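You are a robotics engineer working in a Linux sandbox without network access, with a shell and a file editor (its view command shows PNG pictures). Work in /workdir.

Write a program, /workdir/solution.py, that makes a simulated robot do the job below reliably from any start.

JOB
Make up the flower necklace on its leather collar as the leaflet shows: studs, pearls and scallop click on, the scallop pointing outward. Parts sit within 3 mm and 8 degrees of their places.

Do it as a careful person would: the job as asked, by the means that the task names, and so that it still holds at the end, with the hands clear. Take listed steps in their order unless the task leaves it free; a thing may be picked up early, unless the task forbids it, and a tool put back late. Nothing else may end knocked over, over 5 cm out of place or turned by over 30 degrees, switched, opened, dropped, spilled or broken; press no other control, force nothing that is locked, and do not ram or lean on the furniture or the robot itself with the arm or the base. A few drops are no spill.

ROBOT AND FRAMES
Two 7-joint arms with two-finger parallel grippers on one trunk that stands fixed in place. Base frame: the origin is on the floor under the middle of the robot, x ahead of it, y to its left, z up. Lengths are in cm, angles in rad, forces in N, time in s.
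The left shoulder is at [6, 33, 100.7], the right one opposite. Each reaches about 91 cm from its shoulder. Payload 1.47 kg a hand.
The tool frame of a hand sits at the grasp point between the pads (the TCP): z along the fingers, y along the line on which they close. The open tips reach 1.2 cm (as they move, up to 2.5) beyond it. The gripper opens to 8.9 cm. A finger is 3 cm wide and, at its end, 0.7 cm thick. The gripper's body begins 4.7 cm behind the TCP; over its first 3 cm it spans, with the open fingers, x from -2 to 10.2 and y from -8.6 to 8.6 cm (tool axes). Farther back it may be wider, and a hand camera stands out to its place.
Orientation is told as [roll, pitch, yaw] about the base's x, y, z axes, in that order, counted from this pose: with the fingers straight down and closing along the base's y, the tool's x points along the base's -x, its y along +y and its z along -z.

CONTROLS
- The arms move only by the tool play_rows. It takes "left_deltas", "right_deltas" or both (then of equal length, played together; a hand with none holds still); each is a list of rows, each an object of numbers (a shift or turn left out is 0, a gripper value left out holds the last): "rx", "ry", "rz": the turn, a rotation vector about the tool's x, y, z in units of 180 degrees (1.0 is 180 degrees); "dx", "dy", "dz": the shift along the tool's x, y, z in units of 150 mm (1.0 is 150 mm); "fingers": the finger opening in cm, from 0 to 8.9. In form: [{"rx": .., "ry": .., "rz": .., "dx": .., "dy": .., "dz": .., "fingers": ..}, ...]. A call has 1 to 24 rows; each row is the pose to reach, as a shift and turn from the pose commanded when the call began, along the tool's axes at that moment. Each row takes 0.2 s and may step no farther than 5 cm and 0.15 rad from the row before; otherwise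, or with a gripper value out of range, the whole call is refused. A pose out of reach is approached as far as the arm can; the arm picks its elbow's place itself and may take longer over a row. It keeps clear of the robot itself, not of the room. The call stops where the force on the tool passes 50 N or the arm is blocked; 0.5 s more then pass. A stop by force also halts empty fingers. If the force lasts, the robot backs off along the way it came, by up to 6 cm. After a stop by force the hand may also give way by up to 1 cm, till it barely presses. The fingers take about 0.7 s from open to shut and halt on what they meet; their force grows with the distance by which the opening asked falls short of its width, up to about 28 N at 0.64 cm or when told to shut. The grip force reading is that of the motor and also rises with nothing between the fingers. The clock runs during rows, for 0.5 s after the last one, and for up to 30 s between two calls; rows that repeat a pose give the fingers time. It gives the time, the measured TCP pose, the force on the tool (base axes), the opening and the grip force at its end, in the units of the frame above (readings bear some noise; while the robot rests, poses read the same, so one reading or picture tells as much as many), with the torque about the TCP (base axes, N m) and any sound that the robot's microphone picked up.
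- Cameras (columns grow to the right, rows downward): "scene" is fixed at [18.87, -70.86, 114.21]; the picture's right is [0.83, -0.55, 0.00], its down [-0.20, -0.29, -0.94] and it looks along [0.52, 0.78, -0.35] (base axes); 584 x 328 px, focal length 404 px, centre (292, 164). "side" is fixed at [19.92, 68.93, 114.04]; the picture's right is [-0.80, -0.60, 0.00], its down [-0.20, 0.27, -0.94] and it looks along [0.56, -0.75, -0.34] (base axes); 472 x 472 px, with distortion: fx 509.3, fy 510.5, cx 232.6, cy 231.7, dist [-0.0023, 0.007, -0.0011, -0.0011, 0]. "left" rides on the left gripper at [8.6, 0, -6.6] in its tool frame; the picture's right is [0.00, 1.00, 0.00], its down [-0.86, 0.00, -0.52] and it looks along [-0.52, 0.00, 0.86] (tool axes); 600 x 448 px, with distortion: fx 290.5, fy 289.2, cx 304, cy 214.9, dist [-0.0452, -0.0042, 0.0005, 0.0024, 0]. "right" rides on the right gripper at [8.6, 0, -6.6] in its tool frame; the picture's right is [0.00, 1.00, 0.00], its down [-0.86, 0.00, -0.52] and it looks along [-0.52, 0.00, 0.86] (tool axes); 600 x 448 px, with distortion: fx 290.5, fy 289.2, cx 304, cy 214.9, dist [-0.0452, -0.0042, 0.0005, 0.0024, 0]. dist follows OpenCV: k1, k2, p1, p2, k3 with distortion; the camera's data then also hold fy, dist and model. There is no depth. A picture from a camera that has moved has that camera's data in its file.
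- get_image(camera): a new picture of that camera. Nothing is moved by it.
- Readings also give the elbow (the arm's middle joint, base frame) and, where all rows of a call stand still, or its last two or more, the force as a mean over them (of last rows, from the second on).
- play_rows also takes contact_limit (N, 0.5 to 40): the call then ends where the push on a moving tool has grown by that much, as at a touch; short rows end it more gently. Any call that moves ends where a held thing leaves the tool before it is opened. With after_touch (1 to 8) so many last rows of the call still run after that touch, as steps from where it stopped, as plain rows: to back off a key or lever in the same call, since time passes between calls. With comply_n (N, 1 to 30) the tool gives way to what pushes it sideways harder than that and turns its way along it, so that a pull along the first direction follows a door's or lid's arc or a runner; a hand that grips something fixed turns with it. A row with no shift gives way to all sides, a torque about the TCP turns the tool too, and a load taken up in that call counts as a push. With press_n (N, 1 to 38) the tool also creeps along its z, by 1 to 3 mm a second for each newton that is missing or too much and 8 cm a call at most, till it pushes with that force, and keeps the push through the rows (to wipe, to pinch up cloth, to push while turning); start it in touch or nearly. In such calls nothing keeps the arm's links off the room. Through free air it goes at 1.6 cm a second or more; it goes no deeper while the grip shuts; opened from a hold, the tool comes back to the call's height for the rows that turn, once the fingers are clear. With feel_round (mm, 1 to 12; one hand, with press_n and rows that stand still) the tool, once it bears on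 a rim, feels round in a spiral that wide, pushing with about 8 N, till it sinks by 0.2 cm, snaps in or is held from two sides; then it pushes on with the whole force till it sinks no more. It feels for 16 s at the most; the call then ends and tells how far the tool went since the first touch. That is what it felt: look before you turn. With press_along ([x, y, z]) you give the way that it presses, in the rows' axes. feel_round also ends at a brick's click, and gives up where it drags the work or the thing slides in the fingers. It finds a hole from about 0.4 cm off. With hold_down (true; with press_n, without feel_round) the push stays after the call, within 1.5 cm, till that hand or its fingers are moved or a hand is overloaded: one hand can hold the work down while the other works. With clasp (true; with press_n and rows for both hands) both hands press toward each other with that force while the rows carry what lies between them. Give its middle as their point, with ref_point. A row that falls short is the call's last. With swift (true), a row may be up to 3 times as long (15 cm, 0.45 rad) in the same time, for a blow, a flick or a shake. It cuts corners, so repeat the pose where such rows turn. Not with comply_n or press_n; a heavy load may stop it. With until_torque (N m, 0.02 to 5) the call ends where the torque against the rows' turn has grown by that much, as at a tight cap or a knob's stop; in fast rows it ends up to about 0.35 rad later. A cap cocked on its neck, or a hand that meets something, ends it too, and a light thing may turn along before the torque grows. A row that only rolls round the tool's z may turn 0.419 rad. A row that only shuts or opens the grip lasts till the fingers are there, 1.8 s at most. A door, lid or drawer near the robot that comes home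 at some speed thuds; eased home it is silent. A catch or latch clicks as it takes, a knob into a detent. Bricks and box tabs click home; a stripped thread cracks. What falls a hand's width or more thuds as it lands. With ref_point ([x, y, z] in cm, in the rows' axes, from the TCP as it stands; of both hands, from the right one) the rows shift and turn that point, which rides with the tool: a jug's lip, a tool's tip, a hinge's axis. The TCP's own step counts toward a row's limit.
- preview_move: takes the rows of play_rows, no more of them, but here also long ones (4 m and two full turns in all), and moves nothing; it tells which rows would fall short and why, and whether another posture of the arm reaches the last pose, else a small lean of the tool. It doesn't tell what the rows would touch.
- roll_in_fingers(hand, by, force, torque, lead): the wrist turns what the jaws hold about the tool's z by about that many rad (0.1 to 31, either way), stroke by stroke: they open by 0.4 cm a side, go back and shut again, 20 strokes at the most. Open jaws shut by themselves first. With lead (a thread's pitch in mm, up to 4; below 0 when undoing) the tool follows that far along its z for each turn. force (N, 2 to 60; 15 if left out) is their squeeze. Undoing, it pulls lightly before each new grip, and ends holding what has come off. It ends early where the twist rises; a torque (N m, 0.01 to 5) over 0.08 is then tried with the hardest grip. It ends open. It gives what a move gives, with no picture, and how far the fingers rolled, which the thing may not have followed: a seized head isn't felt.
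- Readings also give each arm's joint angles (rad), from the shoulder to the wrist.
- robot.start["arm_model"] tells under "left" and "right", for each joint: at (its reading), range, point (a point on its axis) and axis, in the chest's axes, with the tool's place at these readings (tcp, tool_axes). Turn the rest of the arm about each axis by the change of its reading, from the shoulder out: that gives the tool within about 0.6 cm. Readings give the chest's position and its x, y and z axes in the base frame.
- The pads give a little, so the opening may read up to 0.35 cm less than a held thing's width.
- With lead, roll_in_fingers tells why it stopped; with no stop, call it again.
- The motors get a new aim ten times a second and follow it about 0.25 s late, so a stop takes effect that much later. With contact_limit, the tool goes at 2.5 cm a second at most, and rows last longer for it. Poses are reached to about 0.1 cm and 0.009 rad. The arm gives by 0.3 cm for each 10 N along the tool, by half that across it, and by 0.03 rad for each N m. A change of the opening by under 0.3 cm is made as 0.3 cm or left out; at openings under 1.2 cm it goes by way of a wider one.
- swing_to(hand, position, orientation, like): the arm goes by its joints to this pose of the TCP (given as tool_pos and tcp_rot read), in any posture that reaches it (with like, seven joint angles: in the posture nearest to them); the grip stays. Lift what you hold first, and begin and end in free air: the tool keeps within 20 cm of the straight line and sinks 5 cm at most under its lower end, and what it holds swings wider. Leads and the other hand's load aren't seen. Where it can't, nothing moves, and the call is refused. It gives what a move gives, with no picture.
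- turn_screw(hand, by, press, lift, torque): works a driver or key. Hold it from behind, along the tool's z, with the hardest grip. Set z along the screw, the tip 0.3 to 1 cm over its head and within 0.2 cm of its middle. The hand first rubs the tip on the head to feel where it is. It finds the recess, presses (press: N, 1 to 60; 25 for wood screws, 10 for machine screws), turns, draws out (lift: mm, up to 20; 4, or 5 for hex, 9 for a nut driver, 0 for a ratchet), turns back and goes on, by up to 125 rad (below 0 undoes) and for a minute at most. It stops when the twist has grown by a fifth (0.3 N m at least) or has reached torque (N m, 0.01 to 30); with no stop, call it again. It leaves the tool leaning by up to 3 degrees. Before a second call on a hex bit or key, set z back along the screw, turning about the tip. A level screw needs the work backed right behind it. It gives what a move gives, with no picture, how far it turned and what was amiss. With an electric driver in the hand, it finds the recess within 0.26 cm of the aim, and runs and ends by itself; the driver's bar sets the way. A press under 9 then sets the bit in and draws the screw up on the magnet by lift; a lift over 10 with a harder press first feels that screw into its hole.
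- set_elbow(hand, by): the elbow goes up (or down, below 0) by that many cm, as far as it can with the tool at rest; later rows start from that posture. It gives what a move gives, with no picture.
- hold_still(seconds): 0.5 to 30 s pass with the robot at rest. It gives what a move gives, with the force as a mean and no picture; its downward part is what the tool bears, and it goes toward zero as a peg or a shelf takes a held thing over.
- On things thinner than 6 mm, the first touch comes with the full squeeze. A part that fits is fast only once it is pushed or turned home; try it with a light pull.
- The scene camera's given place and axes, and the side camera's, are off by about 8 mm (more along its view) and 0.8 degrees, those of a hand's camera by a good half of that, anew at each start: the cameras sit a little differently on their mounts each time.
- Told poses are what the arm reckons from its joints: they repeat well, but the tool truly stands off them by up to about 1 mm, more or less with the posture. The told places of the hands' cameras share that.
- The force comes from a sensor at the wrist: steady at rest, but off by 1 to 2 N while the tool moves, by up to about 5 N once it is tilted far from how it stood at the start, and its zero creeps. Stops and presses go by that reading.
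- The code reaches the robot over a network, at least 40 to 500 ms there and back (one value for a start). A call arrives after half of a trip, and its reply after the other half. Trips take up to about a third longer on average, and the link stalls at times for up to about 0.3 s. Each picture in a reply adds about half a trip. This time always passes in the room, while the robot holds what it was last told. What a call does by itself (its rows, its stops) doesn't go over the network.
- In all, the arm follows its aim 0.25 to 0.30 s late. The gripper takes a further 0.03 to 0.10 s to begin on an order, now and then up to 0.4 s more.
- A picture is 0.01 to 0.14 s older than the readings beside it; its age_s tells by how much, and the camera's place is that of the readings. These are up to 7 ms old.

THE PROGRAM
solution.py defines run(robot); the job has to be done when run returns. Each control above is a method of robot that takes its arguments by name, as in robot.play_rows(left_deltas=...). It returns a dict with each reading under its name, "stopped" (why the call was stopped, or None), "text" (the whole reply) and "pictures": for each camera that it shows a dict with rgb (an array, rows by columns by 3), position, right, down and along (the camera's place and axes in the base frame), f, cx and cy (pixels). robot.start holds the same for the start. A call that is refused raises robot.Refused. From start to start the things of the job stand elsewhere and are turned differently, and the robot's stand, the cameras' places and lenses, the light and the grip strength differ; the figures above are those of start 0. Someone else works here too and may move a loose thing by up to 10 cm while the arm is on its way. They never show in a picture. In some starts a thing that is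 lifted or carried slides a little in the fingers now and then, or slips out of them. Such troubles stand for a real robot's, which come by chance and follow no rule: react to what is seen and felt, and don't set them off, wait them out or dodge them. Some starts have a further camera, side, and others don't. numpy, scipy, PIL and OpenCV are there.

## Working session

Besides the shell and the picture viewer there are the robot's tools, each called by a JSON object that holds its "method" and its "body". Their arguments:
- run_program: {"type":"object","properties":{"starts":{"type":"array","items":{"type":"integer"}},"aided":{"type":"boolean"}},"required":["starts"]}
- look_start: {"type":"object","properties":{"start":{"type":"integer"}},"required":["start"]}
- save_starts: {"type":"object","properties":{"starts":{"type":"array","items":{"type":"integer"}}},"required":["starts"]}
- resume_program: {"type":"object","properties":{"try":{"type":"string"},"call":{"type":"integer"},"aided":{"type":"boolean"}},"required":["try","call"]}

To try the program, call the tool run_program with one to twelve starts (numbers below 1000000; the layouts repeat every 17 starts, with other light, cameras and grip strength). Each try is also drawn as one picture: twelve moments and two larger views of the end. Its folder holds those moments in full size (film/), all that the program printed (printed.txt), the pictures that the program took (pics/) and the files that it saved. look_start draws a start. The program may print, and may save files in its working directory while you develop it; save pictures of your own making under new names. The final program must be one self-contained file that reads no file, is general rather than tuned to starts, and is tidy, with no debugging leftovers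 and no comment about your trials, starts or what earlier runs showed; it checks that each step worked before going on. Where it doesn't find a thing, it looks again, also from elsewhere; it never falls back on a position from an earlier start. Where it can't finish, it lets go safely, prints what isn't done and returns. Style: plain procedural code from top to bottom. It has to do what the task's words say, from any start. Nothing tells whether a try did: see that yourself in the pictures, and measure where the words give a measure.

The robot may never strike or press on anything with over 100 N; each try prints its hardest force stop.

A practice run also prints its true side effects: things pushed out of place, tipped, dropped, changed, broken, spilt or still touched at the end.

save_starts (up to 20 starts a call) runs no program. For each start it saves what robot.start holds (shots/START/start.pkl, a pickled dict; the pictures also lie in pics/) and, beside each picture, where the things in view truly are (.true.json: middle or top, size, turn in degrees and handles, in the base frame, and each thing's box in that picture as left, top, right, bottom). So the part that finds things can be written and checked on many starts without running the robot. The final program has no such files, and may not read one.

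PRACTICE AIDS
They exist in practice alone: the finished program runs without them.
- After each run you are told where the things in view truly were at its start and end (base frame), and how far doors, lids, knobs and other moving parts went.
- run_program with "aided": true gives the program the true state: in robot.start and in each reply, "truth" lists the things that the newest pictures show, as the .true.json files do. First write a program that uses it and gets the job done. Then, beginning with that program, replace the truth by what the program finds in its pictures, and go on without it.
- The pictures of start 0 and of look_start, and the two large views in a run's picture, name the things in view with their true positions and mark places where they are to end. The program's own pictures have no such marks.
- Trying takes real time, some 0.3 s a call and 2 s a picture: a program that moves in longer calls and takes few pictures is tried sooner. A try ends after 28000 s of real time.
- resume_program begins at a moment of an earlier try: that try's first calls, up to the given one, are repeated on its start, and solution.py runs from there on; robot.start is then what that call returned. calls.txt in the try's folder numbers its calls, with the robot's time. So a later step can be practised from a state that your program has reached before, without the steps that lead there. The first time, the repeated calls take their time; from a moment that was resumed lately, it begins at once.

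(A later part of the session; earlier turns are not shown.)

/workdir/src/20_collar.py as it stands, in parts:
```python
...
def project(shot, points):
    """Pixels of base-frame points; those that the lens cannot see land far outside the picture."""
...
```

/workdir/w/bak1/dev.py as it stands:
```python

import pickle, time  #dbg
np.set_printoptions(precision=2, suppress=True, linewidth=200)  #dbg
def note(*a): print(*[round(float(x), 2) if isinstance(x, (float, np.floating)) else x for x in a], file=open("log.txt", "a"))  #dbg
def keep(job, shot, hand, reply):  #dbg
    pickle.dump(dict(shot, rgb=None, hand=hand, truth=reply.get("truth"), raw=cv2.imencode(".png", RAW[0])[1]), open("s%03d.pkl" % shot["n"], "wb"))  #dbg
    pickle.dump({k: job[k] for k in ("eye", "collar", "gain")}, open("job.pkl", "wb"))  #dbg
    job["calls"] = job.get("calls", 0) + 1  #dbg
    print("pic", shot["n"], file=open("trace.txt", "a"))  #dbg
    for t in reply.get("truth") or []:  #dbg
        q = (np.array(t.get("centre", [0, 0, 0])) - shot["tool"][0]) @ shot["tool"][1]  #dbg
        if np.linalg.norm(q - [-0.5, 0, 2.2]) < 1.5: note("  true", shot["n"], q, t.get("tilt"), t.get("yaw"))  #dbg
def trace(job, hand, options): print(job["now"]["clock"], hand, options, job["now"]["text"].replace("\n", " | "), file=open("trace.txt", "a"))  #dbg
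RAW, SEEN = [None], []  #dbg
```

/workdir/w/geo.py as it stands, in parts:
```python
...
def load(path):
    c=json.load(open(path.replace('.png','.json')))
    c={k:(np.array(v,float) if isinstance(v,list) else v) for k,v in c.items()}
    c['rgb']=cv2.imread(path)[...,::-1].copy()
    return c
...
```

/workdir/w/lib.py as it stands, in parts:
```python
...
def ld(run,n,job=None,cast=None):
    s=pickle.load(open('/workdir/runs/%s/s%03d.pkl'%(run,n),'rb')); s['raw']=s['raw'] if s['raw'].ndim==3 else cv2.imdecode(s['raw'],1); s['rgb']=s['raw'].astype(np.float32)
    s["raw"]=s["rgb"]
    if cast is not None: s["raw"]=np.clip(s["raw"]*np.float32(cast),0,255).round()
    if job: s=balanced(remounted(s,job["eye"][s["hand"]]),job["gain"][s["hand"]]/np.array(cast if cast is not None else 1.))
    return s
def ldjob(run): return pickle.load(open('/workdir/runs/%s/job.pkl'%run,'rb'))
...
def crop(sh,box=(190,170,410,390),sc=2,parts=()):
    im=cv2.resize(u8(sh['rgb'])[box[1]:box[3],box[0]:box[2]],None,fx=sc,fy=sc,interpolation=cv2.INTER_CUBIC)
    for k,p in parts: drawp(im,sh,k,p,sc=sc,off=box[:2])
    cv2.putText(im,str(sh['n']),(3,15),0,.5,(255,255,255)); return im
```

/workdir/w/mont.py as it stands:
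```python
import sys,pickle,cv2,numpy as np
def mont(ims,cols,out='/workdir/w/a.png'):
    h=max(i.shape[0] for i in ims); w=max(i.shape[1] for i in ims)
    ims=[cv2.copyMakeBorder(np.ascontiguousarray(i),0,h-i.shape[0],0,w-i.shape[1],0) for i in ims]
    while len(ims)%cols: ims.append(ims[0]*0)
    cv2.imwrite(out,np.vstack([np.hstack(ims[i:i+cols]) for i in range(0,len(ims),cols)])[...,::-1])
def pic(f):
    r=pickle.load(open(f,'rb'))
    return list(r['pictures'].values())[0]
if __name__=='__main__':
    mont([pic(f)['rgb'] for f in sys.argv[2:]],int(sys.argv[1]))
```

{"method": "run_program", "body": {"starts": [3101,3102,3103,3104,3105,3106,3107,3108,3109,3110,3111,3112]}}

```text
start 3101: the program ran to its end; ended at 851 s after 432 calls; force stops 0; side effects: none; picture: runs/023_start3101/film.png
truly, at the start (base frame, cm): resin flower middle [69.8, 24.4, 75.2], turned -98.0 degrees; resin flower middle [77.0, -27.3, 75.2], turned -59.0 degrees; resin flower middle [62.1, 19.0, 75.2], turned -64.0 degrees; resin flower middle [77.6, 29.8, 75.2], turned -47.0 degrees; resin flower middle [66.6, -43.2, 75.2], turned -8.0 degrees; turquoise stud middle [63.8, 31.7, 75.5], turned -98.0 degrees; turquoise stud middle [69.0, 18.1, 75.5], turned -98.0 degrees; turquoise stud middle [63.5, -30.8, 75.5], turned -76.0 degrees; turquoise stud middle [71.8, -35.3, 75.5], turned -76.0 degrees; turquoise stud middle [78.6, -33.5, 75.5], turned -76.0 degrees; pearl middle [62.9, 25.3, 75.4], turned -98.0 degrees; pearl middle [70.7, 30.8, 75.4], turned -98.0 degrees; pearl middle [75.9, 17.1, 75.4], turned -98.0 degrees; pearl middle [65.0, -37.0, 75.4], turned -76.0 degrees; pearl middle [70.3, -29.1, 75.4], turned -76.0 degrees; pearl middle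 [80.2, -39.8, 75.4], turned -76.0 degrees
truly, at the end (base frame, cm): resin flower middle [67.3, -2.8, 76.0], turned -90.0 degrees; resin flower middle [69.0, -7.8, 76.0], turned -31.0 degrees; resin flower middle [69.2, 2.0, 76.0], turned -91.0 degrees; resin flower middle [73.5, 4.7, 76.0], turned -90.0 degrees; resin flower middle [73.3, -10.6, 76.0], turned 89.0 degrees; turquoise stud middle [73.5, 4.6, 77.2], turned -121.0 degrees; turquoise stud middle [69.2, 2.1, 77.2], turned -104.0 degrees; turquoise stud middle [69.0, -7.8, 77.2], turned -54.0 degrees; turquoise stud middle [73.3, -10.6, 77.2], turned -60.0 degrees; turquoise stud middle [67.3, -2.9, 77.2], turned -46.0 degrees; pearl middle [69.9, 5.6, 76.3], turned -32.0 degrees; pearl middle [76.8, 3.8, 76.3], turned -157.0 degrees; pearl middle [64.9, 0.8, 76.3], turned -135.0 degrees; pearl middle [64.8, -6.4, 76.3], turned -17.0 degrees; pearl middle [69.6, -11.4, 76.3], turned -136.0 degrees; scallop pendant middle [62.2, -2.8, 76.1], turned -90.0 degrees
The necklace is made up.

start 3102: the program ran to its end; ended at 1003 s after 611 calls; force stops 0; side effects: none; picture: runs/023_start3102/film.png
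truly, at the start (base frame, cm): resin flower middle [69.2, 24.9, 75.2], turned -90.0 degrees; resin flower middle [74.4, -26.4, 75.2], turned -77.0 degrees; resin flower middle [62.2, 18.5, 75.2], turned -56.0 degrees; resin flower middle [76.2, 31.3, 75.2], turned -39.0 degrees; resin flower middle [59.5, -38.2, 75.2], turned -26.0 degrees; turquoise stud middle [62.2, 31.3, 75.5], turned -90.0 degrees; turquoise stud middle [69.2, 18.5, 75.5], turned -90.0 degrees; turquoise stud middle [60.4, -25.4, 75.5], turned -94.0 degrees; turquoise stud middle [66.9, -32.3, 75.5], turned -94.0 degrees; turquoise stud middle [73.9, -32.8, 75.5], turned -94.0 degrees; pearl middle [62.2, 24.9, 75.4], turned -90.0 degrees; pearl middle [69.2, 31.3, 75.4], turned -90.0 degrees; pearl middle [76.2, 18.5, 75.4], turned -90.0 degrees; pearl middle [59.9, -31.8, 75.4], turned -94.0 degrees; pearl middle [67.4, -25.9, 75.4], turned -94.0 degrees; pearl middle [73.4, -39.2, 75.4], turned -94.0 degrees
truly, at the end (base frame, cm): resin flower middle [67.5, -3.0, 76.0], turned -90.0 degrees; resin flower middle [69.3, -7.9, 76.0], turned -151.0 degrees; resin flower middle [69.3, 1.9, 76.0], turned -90.0 degrees; resin flower middle [73.7, 4.6, 76.0], turned -90.0 degrees; resin flower middle [73.6, -10.6, 76.0], turned 31.0 degrees; turquoise stud middle [73.6, 4.6, 77.2], turned -113.0 degrees; turquoise stud middle [67.9, 4.4, 76.3], turned -11.0 degrees; turquoise stud middle [69.3, 1.9, 77.2], turned -56.0 degrees; turquoise stud middle [69.3, -7.9, 77.2], turned -71.0 degrees; turquoise stud middle [73.6, -10.6, 77.2], turned -79.0 degrees; pearl middle [62.2, 24.9, 75.4], turned -90.0 degrees; pearl middle [69.2, 31.3, 75.4], turned -90.0 degrees; pearl middle [76.2, 18.5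, 75.4], turned -90.0 degrees; pearl middle [59.9, -31.8, 75.4], turned -94.0 degrees; pearl middle [67.4, -25.9, 75.4], turned -94.0 degrees; pearl middle [73.4, -39.2, 75.4], turned -94.0 degrees
Not done: the stud at (-4.3, 0.0) on the collar is not in place; the pearl at (5.2, 6.9) on the collar is not in place; the pearl at (-1.9, 8.5) on the collar is not in place; the pearl at (-6.7, 3.6) on the collar is not in place; the pearl at (-6.7, -3.6) on the collar is not in place; the pearl at (-1.9, -8.5) on the collar is not in place; the pearl at (5.2, -6.9) on the collar is not in place; the scallop at (-8.1, 0.0) on the collar is not in place.

start 3103: the program ran to its end; ended at 776 s after 426 calls; force stops 0; side effects: none; picture: runs/023_start3103/film.png
truly, at the start (base frame, cm): resin flower middle [74.2, 28.7, 75.2], turned -86.0 degrees; resin flower middle [72.8, -26.1, 75.2], turned -71.0 degrees; resin flower middle [67.8, 21.8, 75.2], turned -52.0 degrees; resin flower middle [80.7, 35.6, 75.2], turned -35.0 degrees; resin flower middle [59.2, -39.3, 75.2], turned -20.0 degrees; turquoise stud middle [66.8, 34.5, 75.5], turned -86.0 degrees; turquoise stud middle [74.7, 22.3, 75.5], turned -86.0 degrees; turquoise stud middle [58.8, -26.5, 75.5], turned -88.0 degrees; turquoise stud middle [66.0, -32.7, 75.5], turned -88.0 degrees; turquoise stud middle [73.0, -32.5, 75.5], turned -88.0 degrees; pearl middle [67.3, 28.2, 75.4], turned -86.0 degrees; pearl middle [73.8, 35.1, 75.4], turned -86.0 degrees; pearl middle [81.7, 22.9, 75.4], turned -86.0 degrees; pearl middle [59.0, -32.9, 75.4], turned -88.0 degrees; pearl middle [65.8, -26.3, 75.4], turned -88.0 degrees; pearl middle [73.2, -38.9, 75.4], turned -88.0 degrees
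truly, at the end (base frame, cm): resin flower middle [67.5, -3.0, 76.0], turned -87.0 degrees; resin flower middle [69.3, -8.0, 76.0], turned -90.0 degrees; resin flower middle [69.3, 2.0, 76.0], turned -90.0 degrees; resin flower middle [73.6, 4.6, 76.0], turned -89.0 degrees; resin flower middle [73.6, -10.6, 76.0], turned 31.0 degrees; turquoise stud middle [69.2, 2.0, 77.2], turned -115.0 degrees; turquoise stud middle [73.5, 4.7, 77.2], turned -101.0 degrees; turquoise stud middle [67.4, -3.0, 77.2], turned -82.0 degrees; turquoise stud middle [69.2, -7.9, 77.2], turned -66.0 degrees; turquoise stud middle [73.6, -10.6, 77.2], turned -74.0 degrees; pearl middle [69.8, 5.5, 76.3], turned -13.0 degrees; pearl middle [76.8, 3.9, 76.3], turned -142.0 degrees; pearl middle [65.0, 0.6, 76.3], turned -127.0 degrees; pearl middle [76.9, -9.8, 76.3], turned -15.0 degrees; pearl middle [65.0, -6.6, 76.3], turned -58.0 degrees; pearl middle [69.9, -11.5, 76.3], turned -139.0 degrees
The necklace is made up.

start 3104: the program ran to its end; ended at 740 s after 438 calls; force stops 0; side effects: none; picture: runs/023_start3104/film.png
truly, at the start (base frame, cm): resin flower middle [70.3, 26.3, 75.2], turned -75.0 degrees; resin flower middle [76.0, -32.2, 75.2], turned -94.0 degrees; resin flower middle [65.2, 18.3, 75.2], turned -41.0 degrees; resin flower middle [75.4, 34.3, 75.2], turned -24.0 degrees; resin flower middle [58.4, -39.3, 75.2], turned -43.0 degrees; turquoise stud middle [61.9, 30.6, 75.5], turned -75.0 degrees; turquoise stud middle [72.0, 20.1, 75.5], turned -75.0 degrees; turquoise stud middle [62.9, -27.3, 75.5], turned -111.0 degrees; turquoise stud middle [67.2, -35.7, 75.5], turned -111.0 degrees; turquoise stud middle [73.8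, -38.2, 75.5], turned -111.0 degrees; pearl middle [63.5, 24.4, 75.4], turned -75.0 degrees; pearl middle [68.6, 32.5, 75.4], turned -75.0 degrees; pearl middle [78.7, 22.0, 75.4], turned -75.0 degrees; pearl middle [60.7, -33.3, 75.4], turned -111.0 degrees; pearl middle [69.5, -29.7, 75.4], turned -111.0 degrees; pearl middle [71.5, -44.2, 75.4], turned -111.0 degrees
truly, at the end (base frame, cm): resin flower middle [67.4, -3.0, 76.0], turned -90.0 degrees; resin flower middle [69.3, -8.0, 76.0], turned -90.0 degrees; resin flower middle [69.2, 1.9, 76.0], turned -90.0 degrees; resin flower middle [73.6, 4.5, 76.0], turned -89.0 degrees; resin flower middle [73.5, -10.7, 76.0], turned 25.0 degrees; turquoise stud middle [67.4, -3.0, 77.2], turned -100.0 degrees; turquoise stud middle [73.5, 4.6, 77.2], turned -91.0 degrees; turquoise stud middle [69.2, 1.9, 77.2], turned -67.0 degrees; turquoise stud middle [69.2, -8.0, 77.2], turned -88.0 degrees; turquoise stud middle [73.5, -10.7, 77.2], turned -91.0 degrees; pearl middle [65.0, 0.5, 76.3], turned -120.0 degrees; pearl middle [69.8, 5.5, 76.3], turned -14.0 degrees; pearl middle [76.8, 3.8, 76.3], turned -128.0 degrees; pearl middle [65.0, -6.6, 76.3], turned -61.0 degrees; pearl middle [69.8, -11.5, 76.3], turned -170.0 degrees; pearl middle [76.8, -9.9, 76.3], turned -44.0 degrees
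The necklace is made up.

start 3105: the program ran to its end; ended at 754 s after 423 calls; force stops 0; side effects: none; picture: runs/023_start3105/film.png
truly, at the start (base frame, cm): resin flower middle [69.7, 26.4, 75.2], turned -79.0 degrees; resin flower middle [79.2, -28.6, 75.2], turned -81.0 degrees; resin flower middle [64.1, 18.7, 75.2], turned -45.0 degrees; resin flower middle [75.4, 34.0, 75.2], turned -28.0 degrees; resin flower middle [63.7, -39.4, 75.2], turned -30.0 degrees; turquoise stud middle [61.6, 31.3, 75.5], turned -79.0 degrees; turquoise stud middle [70.9, 20.1, 75.5], turned -79.0 degrees; turquoise stud middle [65.4, -26.8, 75.5], turned -98.0 degrees; turquoise stud middle [71.5, -34.0, 75.5], turned -98.0 degrees; turquoise stud middle [78.4, -34.9, 75.5], turned -98.0 degrees; pearl middle [62.9, 25.0, 75.4], turned -79.0 degrees; pearl middle [68.5, 32.6, 75.4], turned -79.0 degrees; pearl middle [77.8, 21.4, 75.4], turned -79.0 degrees; pearl middle [64.5, -33.1, 75.4], turned -98.0 degrees; pearl middle [72.3, -27.7, 75.4], turned -98.0 degrees; pearl middle [77.5, -41.3, 75.4], turned -98.0 degrees
truly, at the end (base frame, cm): resin flower middle [67.5, -3.1, 76.0], turned -91.0 degrees; resin flower middle [69.2, -8.0, 76.0], turned -90.0 degrees; resin flower middle [69.2, 1.8, 76.0], turned -90.0 degrees; resin flower middle [73.6, 4.5, 76.0], turned -90.0 degrees; resin flower middle [73.5, -10.7, 76.0], turned 31.0 degrees; turquoise stud middle [69.3, 1.9, 77.2], turned -101.0 degrees; turquoise stud middle [73.6, 4.5, 77.2], turned -87.0 degrees; turquoise stud middle [69.2, -8.0, 77.2], turned -86.0 degrees; turquoise stud middle [73.5, -10.7, 77.2], turned -84.0 degrees; turquoise stud middle [67.4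, -3.0, 77.2], turned -73.0 degrees; pearl middle [65.0, 0.6, 76.3], turned -124.0 degrees; pearl middle [69.9, 5.4, 76.3], turned -19.0 degrees; pearl middle [76.9, 3.7, 76.3], turned -133.0 degrees; pearl middle [65.0, -6.6, 76.3], turned -49.0 degrees; pearl middle [76.8, -10.0, 76.3], turned -46.0 degrees; pearl middle [69.8, -11.6, 76.3], turned -149.0 degrees
The necklace is made up.

start 3106: the program ran to its end; ended at 776 s after 446 calls; force stops 0; side effects: none; picture: runs/023_start3106/film.png
truly, at the start (base frame, cm): resin flower middle [67.0, 25.6, 75.2], turned -99.0 degrees; resin flower middle [76.7, -29.1, 75.2], turned -76.0 degrees; resin flower middle [59.1, 20.4, 75.2], turned -65.0 degrees; resin flower middle [74.9, 30.9, 75.2], turned -48.0 degrees; resin flower middle [62.0, -41.1, 75.2], turned -25.0 degrees; turquoise stud middle [61.0, 33.0, 75.5], turned -99.0 degrees; turquoise stud middle [66.0, 19.3, 75.5], turned -99.0 degrees; turquoise stud middle [62.7, -28.3, 75.5], turned -93.0 degrees; turquoise stud middle [69.4, -35.1, 75.5], turned -93.0 degrees; turquoise stud middle [76.4, -35.5, 75.5], turned -93.0 degrees; pearl middle [60.1, 26.7, 75.4], turned -99.0 degrees; pearl middle [68.0, 31.9, 75.4], turned -99.0 degrees; pearl middle [72.9, 18.2, 75.4], turned -99.0 degrees; pearl middle [62.4, -34.7, 75.4], turned -93.0 degrees; pearl middle [69.7, -28.7, 75.4], turned -93.0 degrees; pearl middle [76.0, -41.9, 75.4], turned -93.0 degrees
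truly, at the end (base frame, cm): resin flower middle [67.4, -2.9, 76.0], turned -91.0 degrees; resin flower middle [69.2, -7.9, 76.0], turned -91.0 degrees; resin flower middle [69.3, 2.0, 76.0], turned -91.0 degrees; resin flower middle [73.7, 4.6, 76.0], turned -90.0 degrees; resin flower middle [73.4, -10.7, 76.0], turned 29.0 degrees; turquoise stud middle [69.3, 2.0, 77.2], turned -123.0 degrees; turquoise stud middle [73.7, 4.6, 77.2], turned -109.0 degrees; turquoise stud middle [67.4, -2.9, 77.2], turned -44.0 degrees; turquoise stud middle [69.1, -7.9, 77.2], turned -72.0 degrees; turquoise stud middle [73.4, -10.6, 77.2], turned -72.0 degrees; pearl middle [70.0, 5.5, 76.3], turned -32.0 degrees; pearl middle [77.0, 3.7, 76.3], turned -160.0 degrees; pearl middle [65.0, 0.7, 76.3], turned -128.0 degrees; pearl middle [64.9, -6.5, 76.3], turned -42.0 degrees; pearl middle [69.7, -11.5, 76.3], turned -162.0 degrees; pearl middle [76.7, -9.9, 76.3], turned -26.0 degrees
The necklace is made up.

start 3107: the program ran to its end; ended at 850 s after 450 calls; force stops 0; side effects: none; picture: runs/023_start3107/film.png
truly, at the start (base frame, cm): resin flower middle [71.0, 27.5, 75.2], turned -98.0 degrees; resin flower middle [73.1, -26.8, 75.2], turned -73.0 degrees; resin flower middle [63.2, 22.1, 75.2], turned -64.0 degrees; resin flower middle [78.8, 32.9, 75.2], turned -47.0 degrees; resin flower middle [59.1, -39.5, 75.2], turned -22.0 degrees; turquoise stud middle [64.9, 34.7, 75.5], turned -98.0 degrees; turquoise stud middle [70.2, 21.1, 75.5], turned -98.0 degrees; turquoise stud middle [59.1, -26.7, 75.5], turned -90.0 degrees; turquoise stud middle [66.1, -33.1, 75.5], turned -90.0 degrees; turquoise stud middle [73.1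, -33.2, 75.5], turned -90.0 degrees; pearl middle [64.1, 28.4, 75.4], turned -98.0 degrees; pearl middle [71.9, 33.8, 75.4], turned -98.0 degrees; pearl middle [77.1, 20.2, 75.4], turned -98.0 degrees; pearl middle [59.1, -33.1, 75.4], turned -90.0 degrees; pearl middle [66.1, -26.7, 75.4], turned -90.0 degrees; pearl middle [73.1, -39.6, 75.4], turned -90.0 degrees
truly, at the end (base frame, cm): resin flower middle [67.4, -3.0, 76.0], turned -91.0 degrees; resin flower middle [69.1, -7.9, 76.0], turned -91.0 degrees; resin flower middle [69.3, 2.0, 76.0], turned -91.0 degrees; resin flower middle [73.7, 4.5, 76.0], turned -90.0 degrees; resin flower middle [73.4, -10.6, 76.0], turned 29.0 degrees; turquoise stud middle [69.3, 2.0, 77.2], turned -122.0 degrees; turquoise stud middle [73.6, 4.6, 77.2], turned -113.0 degrees; turquoise stud middle [67.4, -3.0, 77.2], turned -69.0 degrees; turquoise stud middle [69.1, -7.9, 77.2], turned -68.0 degrees; turquoise stud middle [73.4, -10.7, 77.2], turned -77.0 degrees; pearl middle [69.9, 5.5, 76.3], turned -37.0 degrees; pearl middle [76.9, 3.7, 76.3], turned -165.0 degrees; pearl middle [65.0, 0.7, 76.3], turned -144.0 degrees; pearl middle [76.7, -10.0, 76.3], turned -25.0 degrees; pearl middle [64.9, -6.5, 76.3], turned -46.0 degrees; pearl middle [69.7, -11.5, 76.3], turned -143.0 degrees
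The necklace is made up.

start 3108: the program ran to its end; ended at 756 s after 426 calls; force stops 0; side effects: none; picture: runs/023_start3108/film.png
truly, at the start (base frame, cm): resin flower middle [67.5, 26.7, 75.2], turned -100.0 degrees; resin flower middle [76.7, -32.8, 75.2], turned -97.0 degrees; resin flower middle [59.4, 21.7, 75.2], turned -66.0 degrees; resin flower middle [75.5, 31.8, 75.2], turned -49.0 degrees; resin flower middle [58.7, -38.7, 75.2], turned -46.0 degrees; turquoise stud middle [61.7, 34.3, 75.5], turned -100.0 degrees; turquoise stud middle [66.3, 20.4, 75.5], turned -100.0 degrees; turquoise stud middle [64.0, -27.1, 75.5], turned -114.0 degrees; turquoise stud middle [67.7, -35.8, 75.5], turned -114.0 degrees; turquoise stud middle [74.1, -38.7, 75.5], turned -114.0 degrees; pearl middle [60.6, 28.0, 75.4], turned -100.0 degrees; pearl middle [68.6, 33.0, 75.4], turned -100.0 degrees; pearl middle [73.2, 19.2, 75.4], turned -100.0 degrees; pearl middle [61.3, -32.9, 75.4], turned -114.0 degrees; pearl middle [70.4, -30.0, 75.4], turned -114.0 degrees; pearl middle [71.5, -44.5, 75.4], turned -114.0 degrees
truly, at the end (base frame, cm): resin flower middle [67.5, -3.0, 76.0], turned -90.0 degrees; resin flower middle [69.3, -8.0, 76.0], turned -91.0 degrees; resin flower middle [69.4, 1.9, 76.0], turned -90.0 degrees; resin flower middle [73.7, 4.5, 76.0], turned -90.0 degrees; resin flower middle [73.5, -10.7, 76.0], turned 29.0 degrees; turquoise stud middle [69.3, 1.9, 77.2], turned -128.0 degrees; turquoise stud middle [73.7, 4.5, 77.2], turned -109.0 degrees; turquoise stud middle [67.5, -3.0, 77.2], turned -92.0 degrees; turquoise stud middle [69.3, -8.0, 77.2], turned -92.0 degrees; turquoise stud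 middle [73.6, -10.7, 77.2], turned -107.0 degrees; pearl middle [70.0, 5.5, 76.3], turned -33.0 degrees; pearl middle [77.0, 3.8, 76.3], turned -163.0 degrees; pearl middle [65.1, 0.6, 76.3], turned -138.0 degrees; pearl middle [65.0, -6.6, 76.3], turned -62.0 degrees; pearl middle [69.9, -11.5, 76.3], turned -173.0 degrees; pearl middle [76.9, -9.9, 76.3], turned -46.0 degrees
The necklace is made up.

start 3109: the program ran to its end; ended at 784 s after 425 calls; force stops 0; side effects: none; picture: runs/023_start3109/film.png
truly, at the start (base frame, cm): resin flower middle [73.5, 29.1, 75.2], turned -65.0 degrees; resin flower middle [75.7, -27.2, 75.2], turned -54.0 degrees; resin flower middle [69.9, 20.3, 75.2], turned -31.0 degrees; resin flower middle [77.2, 37.8, 75.2], turned -14.0 degrees; resin flower middle [66.5, -43.8, 75.2], turned -3.0 degrees; turquoise stud middle [64.5, 31.9, 75.5], turned -65.0 degrees; turquoise stud middle [76.2, 23.3, 75.5], turned -65.0 degrees; turquoise stud middle [62.4, -31.7, 75.5], turned -71.0 degrees; turquoise stud middle [71.1, -35.5, 75.5], turned -71.0 degrees; turquoise stud middle [77.7, -33.3, 75.5], turned -71.0 degrees; pearl middle [67.2, 26.1, 75.4], turned -65.0 degrees; pearl middle [70.8, 34.9, 75.4], turned -65.0 degrees; pearl middle [82.6, 26.2, 75.4], turned -65.0 degrees; pearl middle [64.4, -37.8, 75.4], turned -71.0 degrees; pearl middle [69.0, -29.4, 75.4], turned -71.0 degrees; pearl middle [79.8, -39.3, 75.4], turned -71.0 degrees
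truly, at the end (base frame, cm): resin flower middle [67.4, -3.1, 76.0], turned -89.0 degrees; resin flower middle [69.3, -8.0, 76.0], turned -29.0 degrees; resin flower middle [69.2, 1.9, 76.0], turned -89.0 degrees; resin flower middle [73.4, 4.6, 76.0], turned -88.0 degrees; resin flower middle [73.6, -10.6, 76.0], turned 91.0 degrees; turquoise stud middle [69.1, 1.9, 77.2], turned -89.0 degrees; turquoise stud middle [73.4, 4.6, 77.2], turned -80.0 degrees; turquoise stud middle [69.3, -8.0, 77.2], turned -47.0 degrees; turquoise stud middle [73.6, -10.6, 77.2], turned -55.0 degrees; turquoise stud middle [67.4, -3.1, 77.2], turned -49.0 degrees; pearl middle [64.9, 0.5, 76.3], turned -109.0 degrees; pearl middle [69.7, 5.5, 76.3], turned -5.0 degrees; pearl middle [76.7, 3.9, 76.3], turned -118.0 degrees; pearl middle [70.0, -11.5, 76.3], turned -123.0 degrees; pearl middle [65.0, -6.7, 76.3], turned -19.0 degrees; pearl middle [76.9, -9.8, 76.3], turned -4.0 degrees
The necklace is made up.

start 3110: the program ran to its end; ended at 839 s after 421 calls; force stops 0; side effects: none; picture: runs/023_start3110/film.png
truly, at the start (base frame, cm): resin flower middle [66.5, 27.4, 75.2], turned -105.0 degrees; resin flower middle [72.8, -27.4, 75.2], turned -57.0 degrees; resin flower middle [58.1, 23.0, 75.2], turned -71.0 degrees; resin flower middle [75.0, 31.7, 75.2], turned -54.0 degrees; resin flower middle [62.9, -43.5, 75.2], turned -6.0 degrees; turquoise stud middle [61.4, 35.3, 75.5], turned -105.0 degrees; turquoise stud middle [64.9, 21.2, 75.5], turned -105.0 degrees; turquoise stud middle [59.4, -31.2, 75.5], turned -74.0 degrees; turquoise stud middle [67.9, -35.5, 75.5], turned -74.0 degrees; turquoise stud middle [74.6, -33.5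, 75.5], turned -74.0 degrees; pearl middle [59.8, 29.2, 75.4], turned -105.0 degrees; pearl middle [68.2, 33.5, 75.4], turned -105.0 degrees; pearl middle [71.7, 19.4, 75.4], turned -105.0 degrees; pearl middle [61.1, -37.4, 75.4], turned -74.0 degrees; pearl middle [66.1, -29.3, 75.4], turned -74.0 degrees; pearl middle [76.3, -39.7, 75.4], turned -74.0 degrees
truly, at the end (base frame, cm): resin flower middle [67.3, -3.1, 76.0], turned -90.0 degrees; resin flower middle [69.1, -8.0, 76.0], turned -30.0 degrees; resin flower middle [69.1, 1.9, 76.0], turned -150.0 degrees; resin flower middle [73.5, 4.5, 76.0], turned -90.0 degrees; resin flower middle [73.4, -10.7, 76.0], turned 90.0 degrees; turquoise stud middle [69.1, 1.9, 77.2], turned -128.0 degrees; turquoise stud middle [73.4, 4.5, 77.2], turned -112.0 degrees; turquoise stud middle [67.3, -3.1, 77.2], turned -54.0 degrees; turquoise stud middle [69.1, -8.0, 77.2], turned -50.0 degrees; turquoise stud middle [73.4, -10.7, 77.2], turned -59.0 degrees; pearl middle [69.7, 5.4, 76.3], turned -37.0 degrees; pearl middle [76.7, 3.8, 76.3], turned -167.0 degrees; pearl middle [64.9, 0.5, 76.3], turned -140.0 degrees; pearl middle [76.7, -9.9, 76.3], turned -7.0 degrees; pearl middle [64.9, -6.6, 76.3], turned -20.0 degrees; pearl middle [69.7, -11.6, 76.3], turned -127.0 degrees
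The necklace is made up.

start 3111: the program ran to its end; ended at 948 s after 423 calls; force stops 0; side effects: none; picture: runs/023_start3111/film.png
truly, at the start (base frame, cm): resin flower middle [66.4, 28.0, 75.2], turned -97.0 degrees; resin flower middle [72.3, -23.7, 75.2], turned -68.0 degrees; resin flower middle [58.6, 22.6, 75.2], turned -63.0 degrees; resin flower middle [74.1, 33.4, 75.2], turned -46.0 degrees; resin flower middle [59.5, -37.7, 75.2], turned -17.0 degrees; turquoise stud middle [60.2, 35.3, 75.5], turned -97.0 degrees; turquoise stud middle [65.5, 21.7, 75.5], turned -97.0 degrees; turquoise stud middle [58.4, -25.0, 75.5], turned -85.0 degrees; turquoise stud middle [65.9, -30.7, 75.5], turned -85.0 degrees; turquoise stud middle [72.9, -30.1, 75.5], turned -85.0 degrees; pearl middle [59.4, 28.9, 75.4], turned -97.0 degrees; pearl middle [67.2, 34.3, 75.4], turned -97.0 degrees; pearl middle [72.5, 20.7, 75.4], turned -97.0 degrees; pearl middle [59.0, -31.3, 75.4], turned -85.0 degrees; pearl middle [65.4, -24.3, 75.4], turned -85.0 degrees; pearl middle [73.5, -36.5, 75.4], turned -85.0 degrees
truly, at the end (base frame, cm): resin flower middle [67.5, -3.1, 76.0], turned -90.0 degrees; resin flower middle [69.3, -8.0, 76.0], turned -90.0 degrees; resin flower middle [69.3, 1.9, 76.0], turned -90.0 degrees; resin flower middle [73.7, 4.5, 76.0], turned -90.0 degrees; resin flower middle [73.5, -10.7, 76.0], turned 33.0 degrees; turquoise stud middle [69.3, 1.9, 77.2], turned -117.0 degrees; turquoise stud middle [73.6, 4.5, 77.2], turned -113.0 degrees; turquoise stud middle [67.4, -3.1, 77.2], turned -70.0 degrees; turquoise stud middle [69.2, -8.0, 77.2], turned -64.0 degrees; turquoise stud middle [73.5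, -10.7, 77.2], turned -71.0 degrees; pearl middle [65.0, 0.5, 76.3], turned -143.0 degrees; pearl middle [69.9, 5.4, 76.3], turned -42.0 degrees; pearl middle [76.9, 3.7, 76.3], turned -150.0 degrees; pearl middle [65.0, -6.6, 76.3], turned -33.0 degrees; pearl middle [76.8, -10.0, 76.3], turned -34.0 degrees; pearl middle [69.8, -11.6, 76.3], turned -143.0 degrees
The necklace is made up.

start 3112: the program ran to its end; ended at 846 s after 430 calls; force stops 0; side effects: none; picture: runs/023_start3112/film.png
truly, at the start (base frame, cm): resin flower middle [68.7, 25.4, 75.2], turned -101.0 degrees; resin flower middle [76.0, -26.5, 75.2], turned -51.0 degrees; resin flower middle [60.6, 20.5, 75.2], turned -67.0 degrees; resin flower middle [76.8, 30.3, 75.2], turned -50.0 degrees; resin flower middle [67.9, -43.6, 75.2], turned 0.0 degrees; turquoise stud middle [63.1, 33.1, 75.5], turned -101.0 degrees; turquoise stud middle [67.5, 19.2, 75.5], turned -101.0 degrees; turquoise stud middle [63.0, -31.8, 75.5], turned -68.0 degrees; turquoise stud middle [71.9, -35.0, 75.5], turned -68.0 degrees; turquoise stud middle [78.4, -32.4, 75.5], turned -68.0 degrees; pearl middle [61.9, 26.8, 75.4], turned -101.0 degrees; pearl middle [70.0, 31.7, 75.4], turned -101.0 degrees; pearl middle [74.3, 17.8, 75.4], turned -101.0 degrees; pearl middle [65.5, -37.7, 75.4], turned -68.0 degrees; pearl middle [69.5, -29.1, 75.4], turned -68.0 degrees; pearl middle [80.8, -38.3, 75.4], turned -68.0 degrees
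truly, at the end (base frame, cm): resin flower middle [67.5, -3.1, 76.0], turned -90.0 degrees; resin flower middle [69.4, -8.0, 76.0], turned -29.0 degrees; resin flower middle [69.3, 1.9, 76.0], turned -89.0 degrees; resin flower middle [73.6, 4.6, 76.0], turned -89.0 degrees; resin flower middle [73.7, -10.6, 76.0], turned 90.0 degrees; turquoise stud middle [73.6, 4.6, 77.2], turned -124.0 degrees; turquoise stud middle [69.3, 1.9, 77.2], turned -115.0 degrees; turquoise stud middle [69.3, -8.0, 77.2], turned -46.0 degrees; turquoise stud middle [73.7, -10.6, 77.2], turned -52.0 degrees; turquoise stud middle [67.5, -3.1, 77.2], turned -45.0 degrees; pearl middle [69.9, 5.5, 76.3], turned -33.0 degrees; pearl middle [76.9, 3.9, 76.3], turned -163.0 degrees; pearl middle [65.0, 0.5, 76.3], turned -142.0 degrees; pearl middle [70.0, -11.5, 76.3], turned -118.0 degrees; pearl middle [77.0, -9.8, 76.3], turned 0.0 degrees; scallop pendant middle [62.4, -3.1, 76.1], turned -90.0 degrees
The necklace is made up.
```

```bash
cd /workdir; cp solution.py w/final_v1.py; head -3 runs/023_start3102/calls.txt | cut -c1-250; ls runs/023_start3102/pics | wc -l; ls runs/023_start3102/pics | sed -n '1,4p;100,104p'; grep -n -i "left the\|slip" runs/023*/calls.txt | cut -c1-200
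```

```text
1 1.0 s play_rows
2 4.6 s swing_to
3 5.6 s play_rows
426
000_left.json
000_left.png
000_right.json
000_right.png
169_right.png
174_right.json
174_right.png
176_right.json
176_right.png
```

View /workdir/runs/023_start3102/film.png

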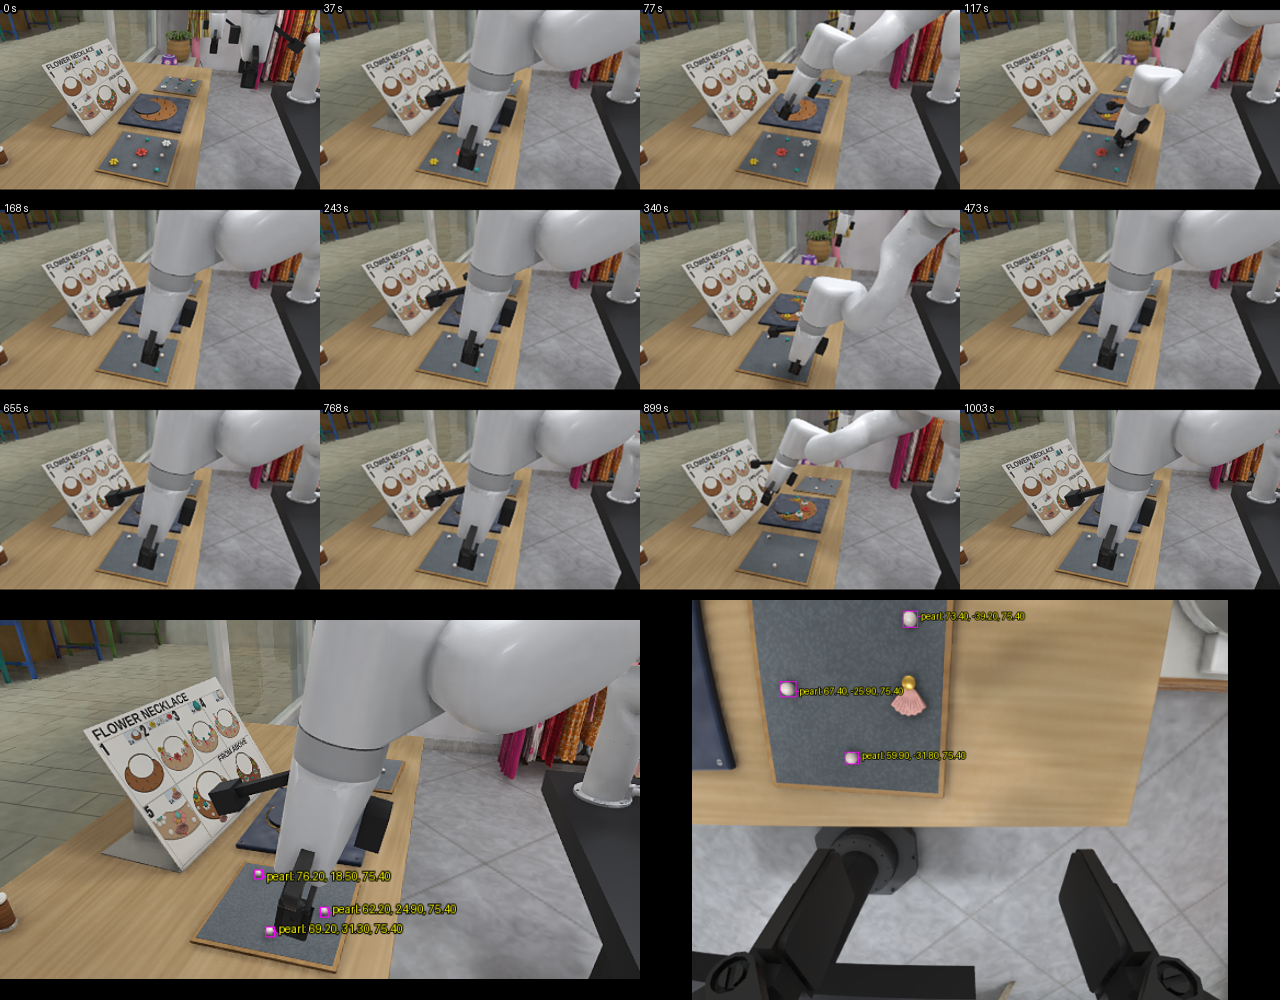

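```bash
cd /workdir/runs/023_start3102; python3 - <<'E'
import cv2,glob,numpy as np,re
t={int(l.split()[0]):float(l.split()[1]) for l in open('calls.txt')}
fs=[f for f in sorted(glob.glob('pics/*.png')) if 385<t.get(int(f[5:8]),0)<560]
ims=[]
for f in fs[:30]:
    im=cv2.imread(f)[110:410,150:450].copy(); im=cv2.resize(im,(250,250)); cv2.putText(im,f[5:-4]+' %d'%t[int(f[5:8])],(3,15),0,.5,(255,255,255)); ims.append(im)
while len(ims)%6: ims.append(ims[0]*0)
cv2.imwrite('/workdir/w/a.png',np.vstack([np.hstack(ims[i:i+6]) for i in range(0,len(ims),6)]))
print(len(fs))
E
```

```text
25
```

View /workdir/w/a.png

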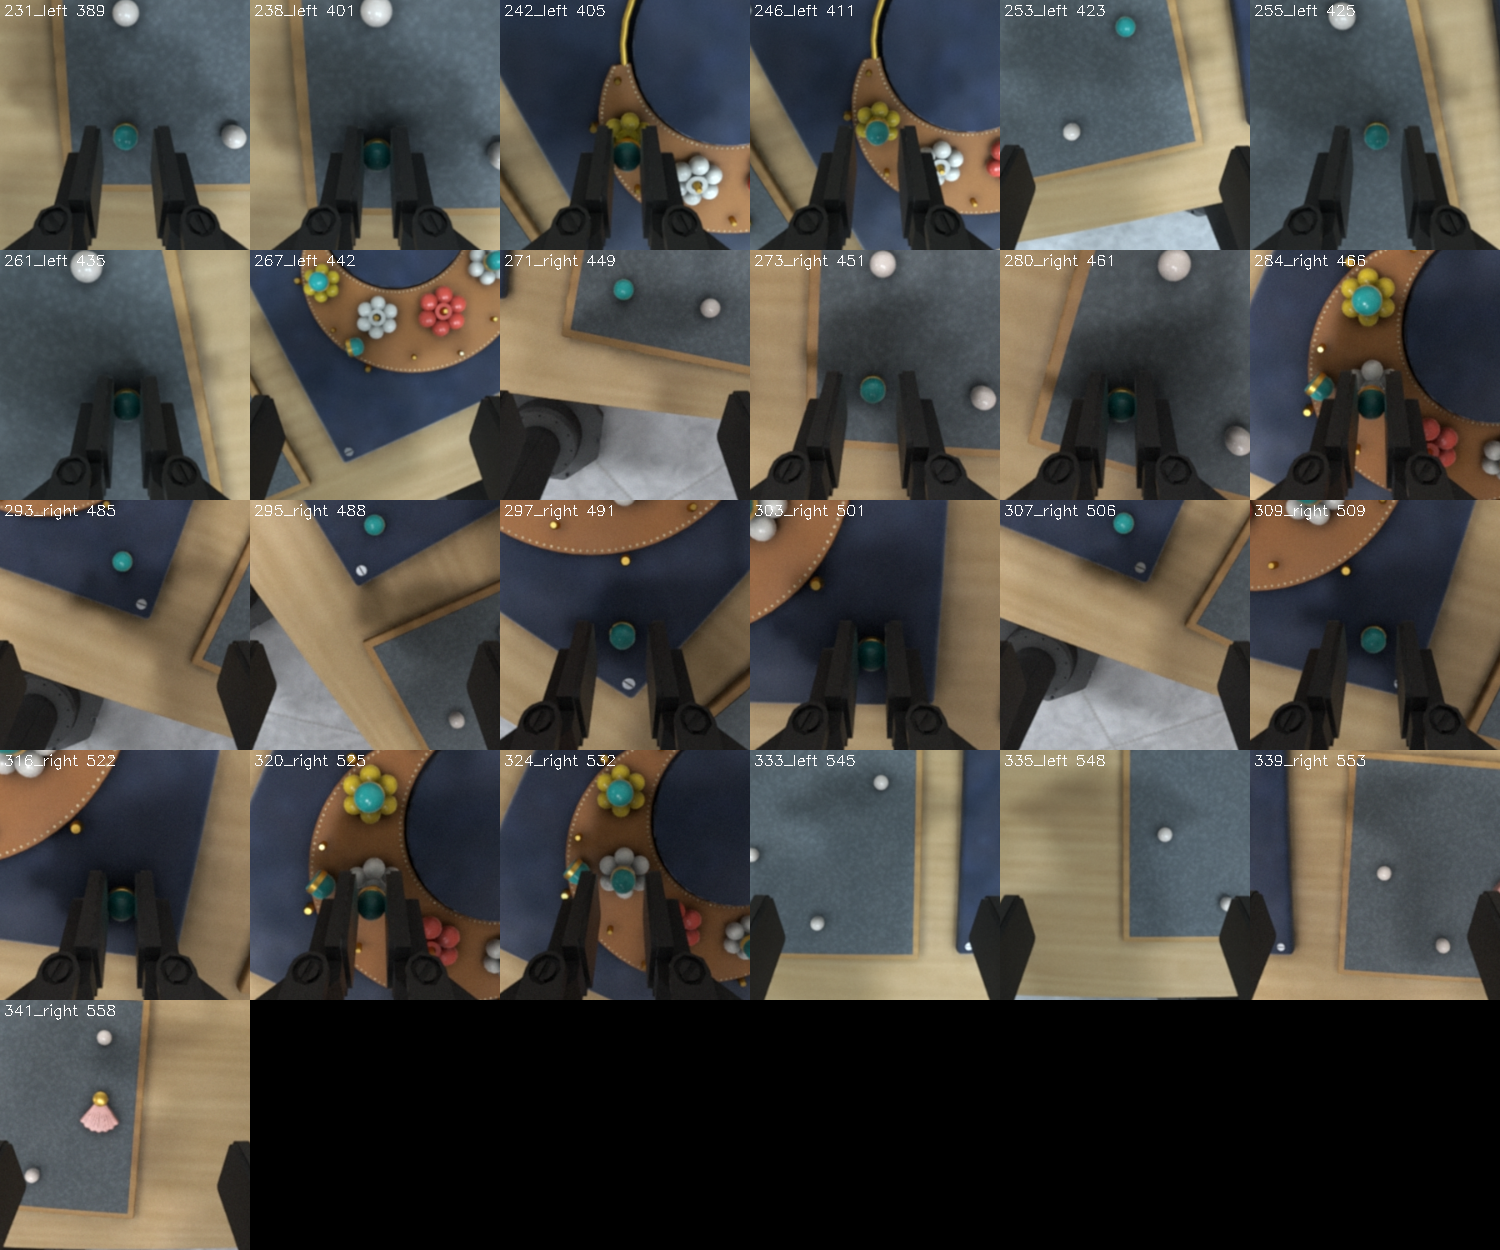

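```bash
cd /workdir/w; cat > tip1.py <<'E'
from lib import *
import sys
for run in sorted(glob.glob('/workdir/runs/022*')):
    run=os.path.basename(run); last={}
    for f in sorted(glob.glob('/workdir/runs/%s/s*.pkl'%run)):
        s=pickle.load(open(f,'rb'))
        for t in s['truth'] or []:
            if t.get('tilt',0)>5:
                key=(t['name'],t['size'][0]); v=(t['centre'],t['tilt'],t['yaw'])
                if v not in last.setdefault(key,[]): print(run[-4:],s['n'],key,v); last[key].append(v)
    if run.endswith('2024'): print(t)
E
python3 tip1.py | head -70
```

```text
2022 70 ('turquoise stud', 1.4) ([65.4, 1.8, 76.3], 90, 108.0)
2022 75 ('turquoise stud', 1.4) ([65.5, 1.8, 76.3], 90, 108.0)
2022 110 ('turquoise stud', 1.4) ([65.6, 1.8, 76.3], 91, 111.0)
2022 111 ('turquoise stud', 1.4) ([67.5, -3.0, 78.1], 91, 104.0)
2022 112 ('turquoise stud', 1.4) ([67.5, -3.1, 78.4], 91, 104.0)
2022 113 ('turquoise stud', 1.4) ([67.5, -3.1, 78.3], 91, 104.0)
2022 114 ('turquoise stud', 1.4) ([67.6, -3.1, 78.3], 91, 104.0)
2022 115 ('turquoise stud', 1.4) ([67.4, -3.0, 78.0], 91, 104.0)
2022 116 ('turquoise stud', 1.4) ([67.4, -3.0, 78.3], 91, 104.0)
2022 117 ('turquoise stud', 1.4) ([67.5, -3.1, 78.0], 91, 104.0)
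2022 118 ('turquoise stud', 1.4) ([67.5, -3.2, 78.3], 91, 104.0)
2022 119 ('turquoise stud', 1.4) ([67.5, -3.0, 78.0], 91, 104.0)
2022 120 ('turquoise stud', 1.4) ([67.6, -3.0, 78.4], 91, 104.0)
2022 121 ('turquoise stud', 1.4) ([67.4, -3.1, 77.9], 91, 104.0)
2022 122 ('turquoise stud', 1.4) ([62.1, -13.0, 75.9], 90, 107.0)
2023 22 ('resin flower', 3.0) ([73.9, 5.8, 77.0], 90, -57.0)
2023 29 ('resin flower', 3.0) ([75.6, 7.1, 76.0], 162, -8.0)
2024 68 ('resin flower', 3.0) ([72.9, -12.8, 75.9], 15, 96.0)
2024 112 ('resin flower', 3.0) ([73.1, -13.2, 75.9], 12, 83.0)
2024 130 ('resin flower', 3.0) ([73.0, -13.2, 75.9], 13, 88.0)
2024 131 ('resin flower', 3.0) ([73.2, -10.5, 77.8], 13, 85.0)
2024 163 ('pearl', 1.4) ([71.5, 3.4, 76.2], 157, 97.0)
2024 170 ('pearl', 1.4) ([71.5, 3.4, 76.3], 157, 98.0)
2024 171 ('pearl', 1.4) ([70.0, 5.5, 76.9], 158, 5.0)
2024 172 ('pearl', 1.4) ([70.1, 5.6, 77.4], 158, 5.0)
2024 174 ('pearl', 1.4) ([70.2, 5.6, 76.9], 158, 5.0)
2024 175 ('pearl', 1.4) ([70.2, 5.5, 77.4], 158, 6.0)
2024 176 ('pearl', 1.4) ([70.0, 5.6, 76.9], 158, 6.0)
2024 177 ('pearl', 1.4) ([70.0, 5.7, 77.4], 158, 6.0)
2024 178 ('pearl', 1.4) ([70.1, 5.5, 77.0], 158, 6.0)
2024 179 ('pearl', 1.4) ([70.0, 5.4, 77.4], 158, 6.0)
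2024 180 ('pearl', 1.4) ([70.1, 5.6, 76.9], 158, 6.0)
2024 181 ('pearl', 1.4) ([70.2, 5.6, 77.4], 158, 6.0)
2024 182 ('pearl', 1.4) ([70.0, 5.5, 76.9], 158, 6.0)
2024 183 ('pearl', 1.4) ([62.2, 7.3, 75.8], 157, 6.0)
2024 187 ('pearl', 1.4) ([70.2, 5.7, 77.2], 157, 87.0)
2024 188 ('pearl', 1.4) ([70.2, 5.6, 77.1], 157, 87.0)
2024 189 ('pearl', 1.4) ([70.1, 5.5, 77.5], 157, 87.0)
2024 190 ('pearl', 1.4) ([70.1, 5.6, 77.4], 157, 87.0)
2024 191 ('pearl', 1.4) ([70.2, 5.6, 77.4], 157, 87.0)
2024 192 ('pearl', 1.4) ([70.1, 5.6, 77.0], 157, 87.0)
2024 193 ('pearl', 1.4) ([70.0, 5.6, 77.5], 157, 87.0)
2024 194 ('pearl', 1.4) ([70.1, 5.4, 77.0], 157, 87.0)
2024 195 ('pearl', 1.4) ([70.1, 5.4, 77.5], 157, 87.0)
2024 196 ('pearl', 1.4) ([70.2, 5.6, 77.0], 157, 87.0)
2024 197 ('pearl', 1.4) ([70.2, 5.6, 77.4], 157, 86.0)
2024 198 ('pearl', 1.4) ([70.1, 5.6, 77.1], 157, 86.0)
2024 199 ('pearl', 1.4) ([62.4, 7.4, 75.8], 157, 87.0)
2024 202 ('pearl', 1.4) ([62.4, 7.4, 75.8], 158, 86.0)
2024 203 ('pearl', 1.4) ([70.1, 5.7, 77.1], 158, 174.0)
2024 204 ('pearl', 1.4) ([70.1, 5.5, 77.0], 158, 174.0)
2024 205 ('pearl', 1.4) ([70.1, 5.5, 77.4], 158, 174.0)
2024 206 ('pearl', 1.4) ([70.0, 5.5, 77.4], 158, 174.0)
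2024 207 ('pearl', 1.4) ([70.2, 5.5, 77.0], 158, 174.0)
2024 209 ('pearl', 1.4) ([70.0, 5.6, 77.0], 158, 174.0)
2024 210 ('pearl', 1.4) ([70.0, 5.6, 77.4], 158, 174.0)
2024 211 ('pearl', 1.4) ([70.1, 5.4, 77.0], 158, 174.0)
2024 212 ('pearl', 1.4) ([70.1, 5.4, 77.4], 159, 173.0)
2024 213 ('pearl', 1.4) ([70.0, 5.7, 77.0], 159, 173.0)
2024 214 ('pearl', 1.4) ([70.2, 5.6, 77.0], 159, 173.0)
2024 215 ('pearl', 1.4) ([70.1, 5.6, 77.4], 159, 173.0)
2024 216 ('pearl', 1.4) ([70.0, 5.6, 77.0], 159, 173.0)
2024 217 ('pearl', 1.4) ([62.4, 7.4, 75.8], 157, 173.0)
2024 220 ('pearl', 1.4) ([62.4, 7.4, 75.8], 157, 174.0)
2024 221 ('pearl', 1.4) ([70.2, 5.6, 77.1], 157, -113.0)
2024 222 ('pearl', 1.4) ([70.2, 5.6, 77.4], 157, -113.0)
2024 223 ('pearl', 1.4) ([70.1, 5.5, 77.1], 157, -113.0)
2024 224 ('pearl', 1.4) ([70.2, 5.6, 77.0], 157, -113.0)
2024 225 ('pearl', 1.4) ([70.1, 5.6, 77.4], 157, -113.0)
2024 226 ('pearl', 1.4) ([62.4, 7.3, 75.8], 157, -114.0)
```

```bash
cd /workdir/w; cat > tip2.py <<'E'
from lib import *
ims=[]
for run,ns,name in (('022_start2024',(163,164,165,168,169,170,171,183,184,185,186,187),'pearl'),('022_start2022',(70,71,109,110,111,122),'turquoise stud'),('022_start2023',(22,23,29,30),'resin flower'),('022_start2026',(29,30),'resin flower')):
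    job=ldjob(run)
    for n in ns:
        sh=ld(run,n,job)
        ts=[t for t in sh['truth'] or [] if t['name']==name and t.get('tilt',0)>5]
        if not ts: continue
        c=project(sh,np.array(ts[0]['centre'])).astype(int); h=25 if 'flower' not in name else 50
        c=np.clip(c,h,[600-h,448-h])
        im=crop(sh,(c[0]-h,c[1]-h,c[0]+h,c[1]+h),125//h); cv2.putText(im,str(ts[0]['tilt']),(3,35),0,.5,(255,255,255)); ims.append(cv2.resize(im,(250,250)))
while len(ims)%6: ims.append(ims[0]*0)
cv2.imwrite('a.png',np.vstack([np.hstack(ims[i:i+6]) for i in range(0,len(ims),6)])[...,::-1])
E
python3 tip2.py
```

```text
(no output)
```

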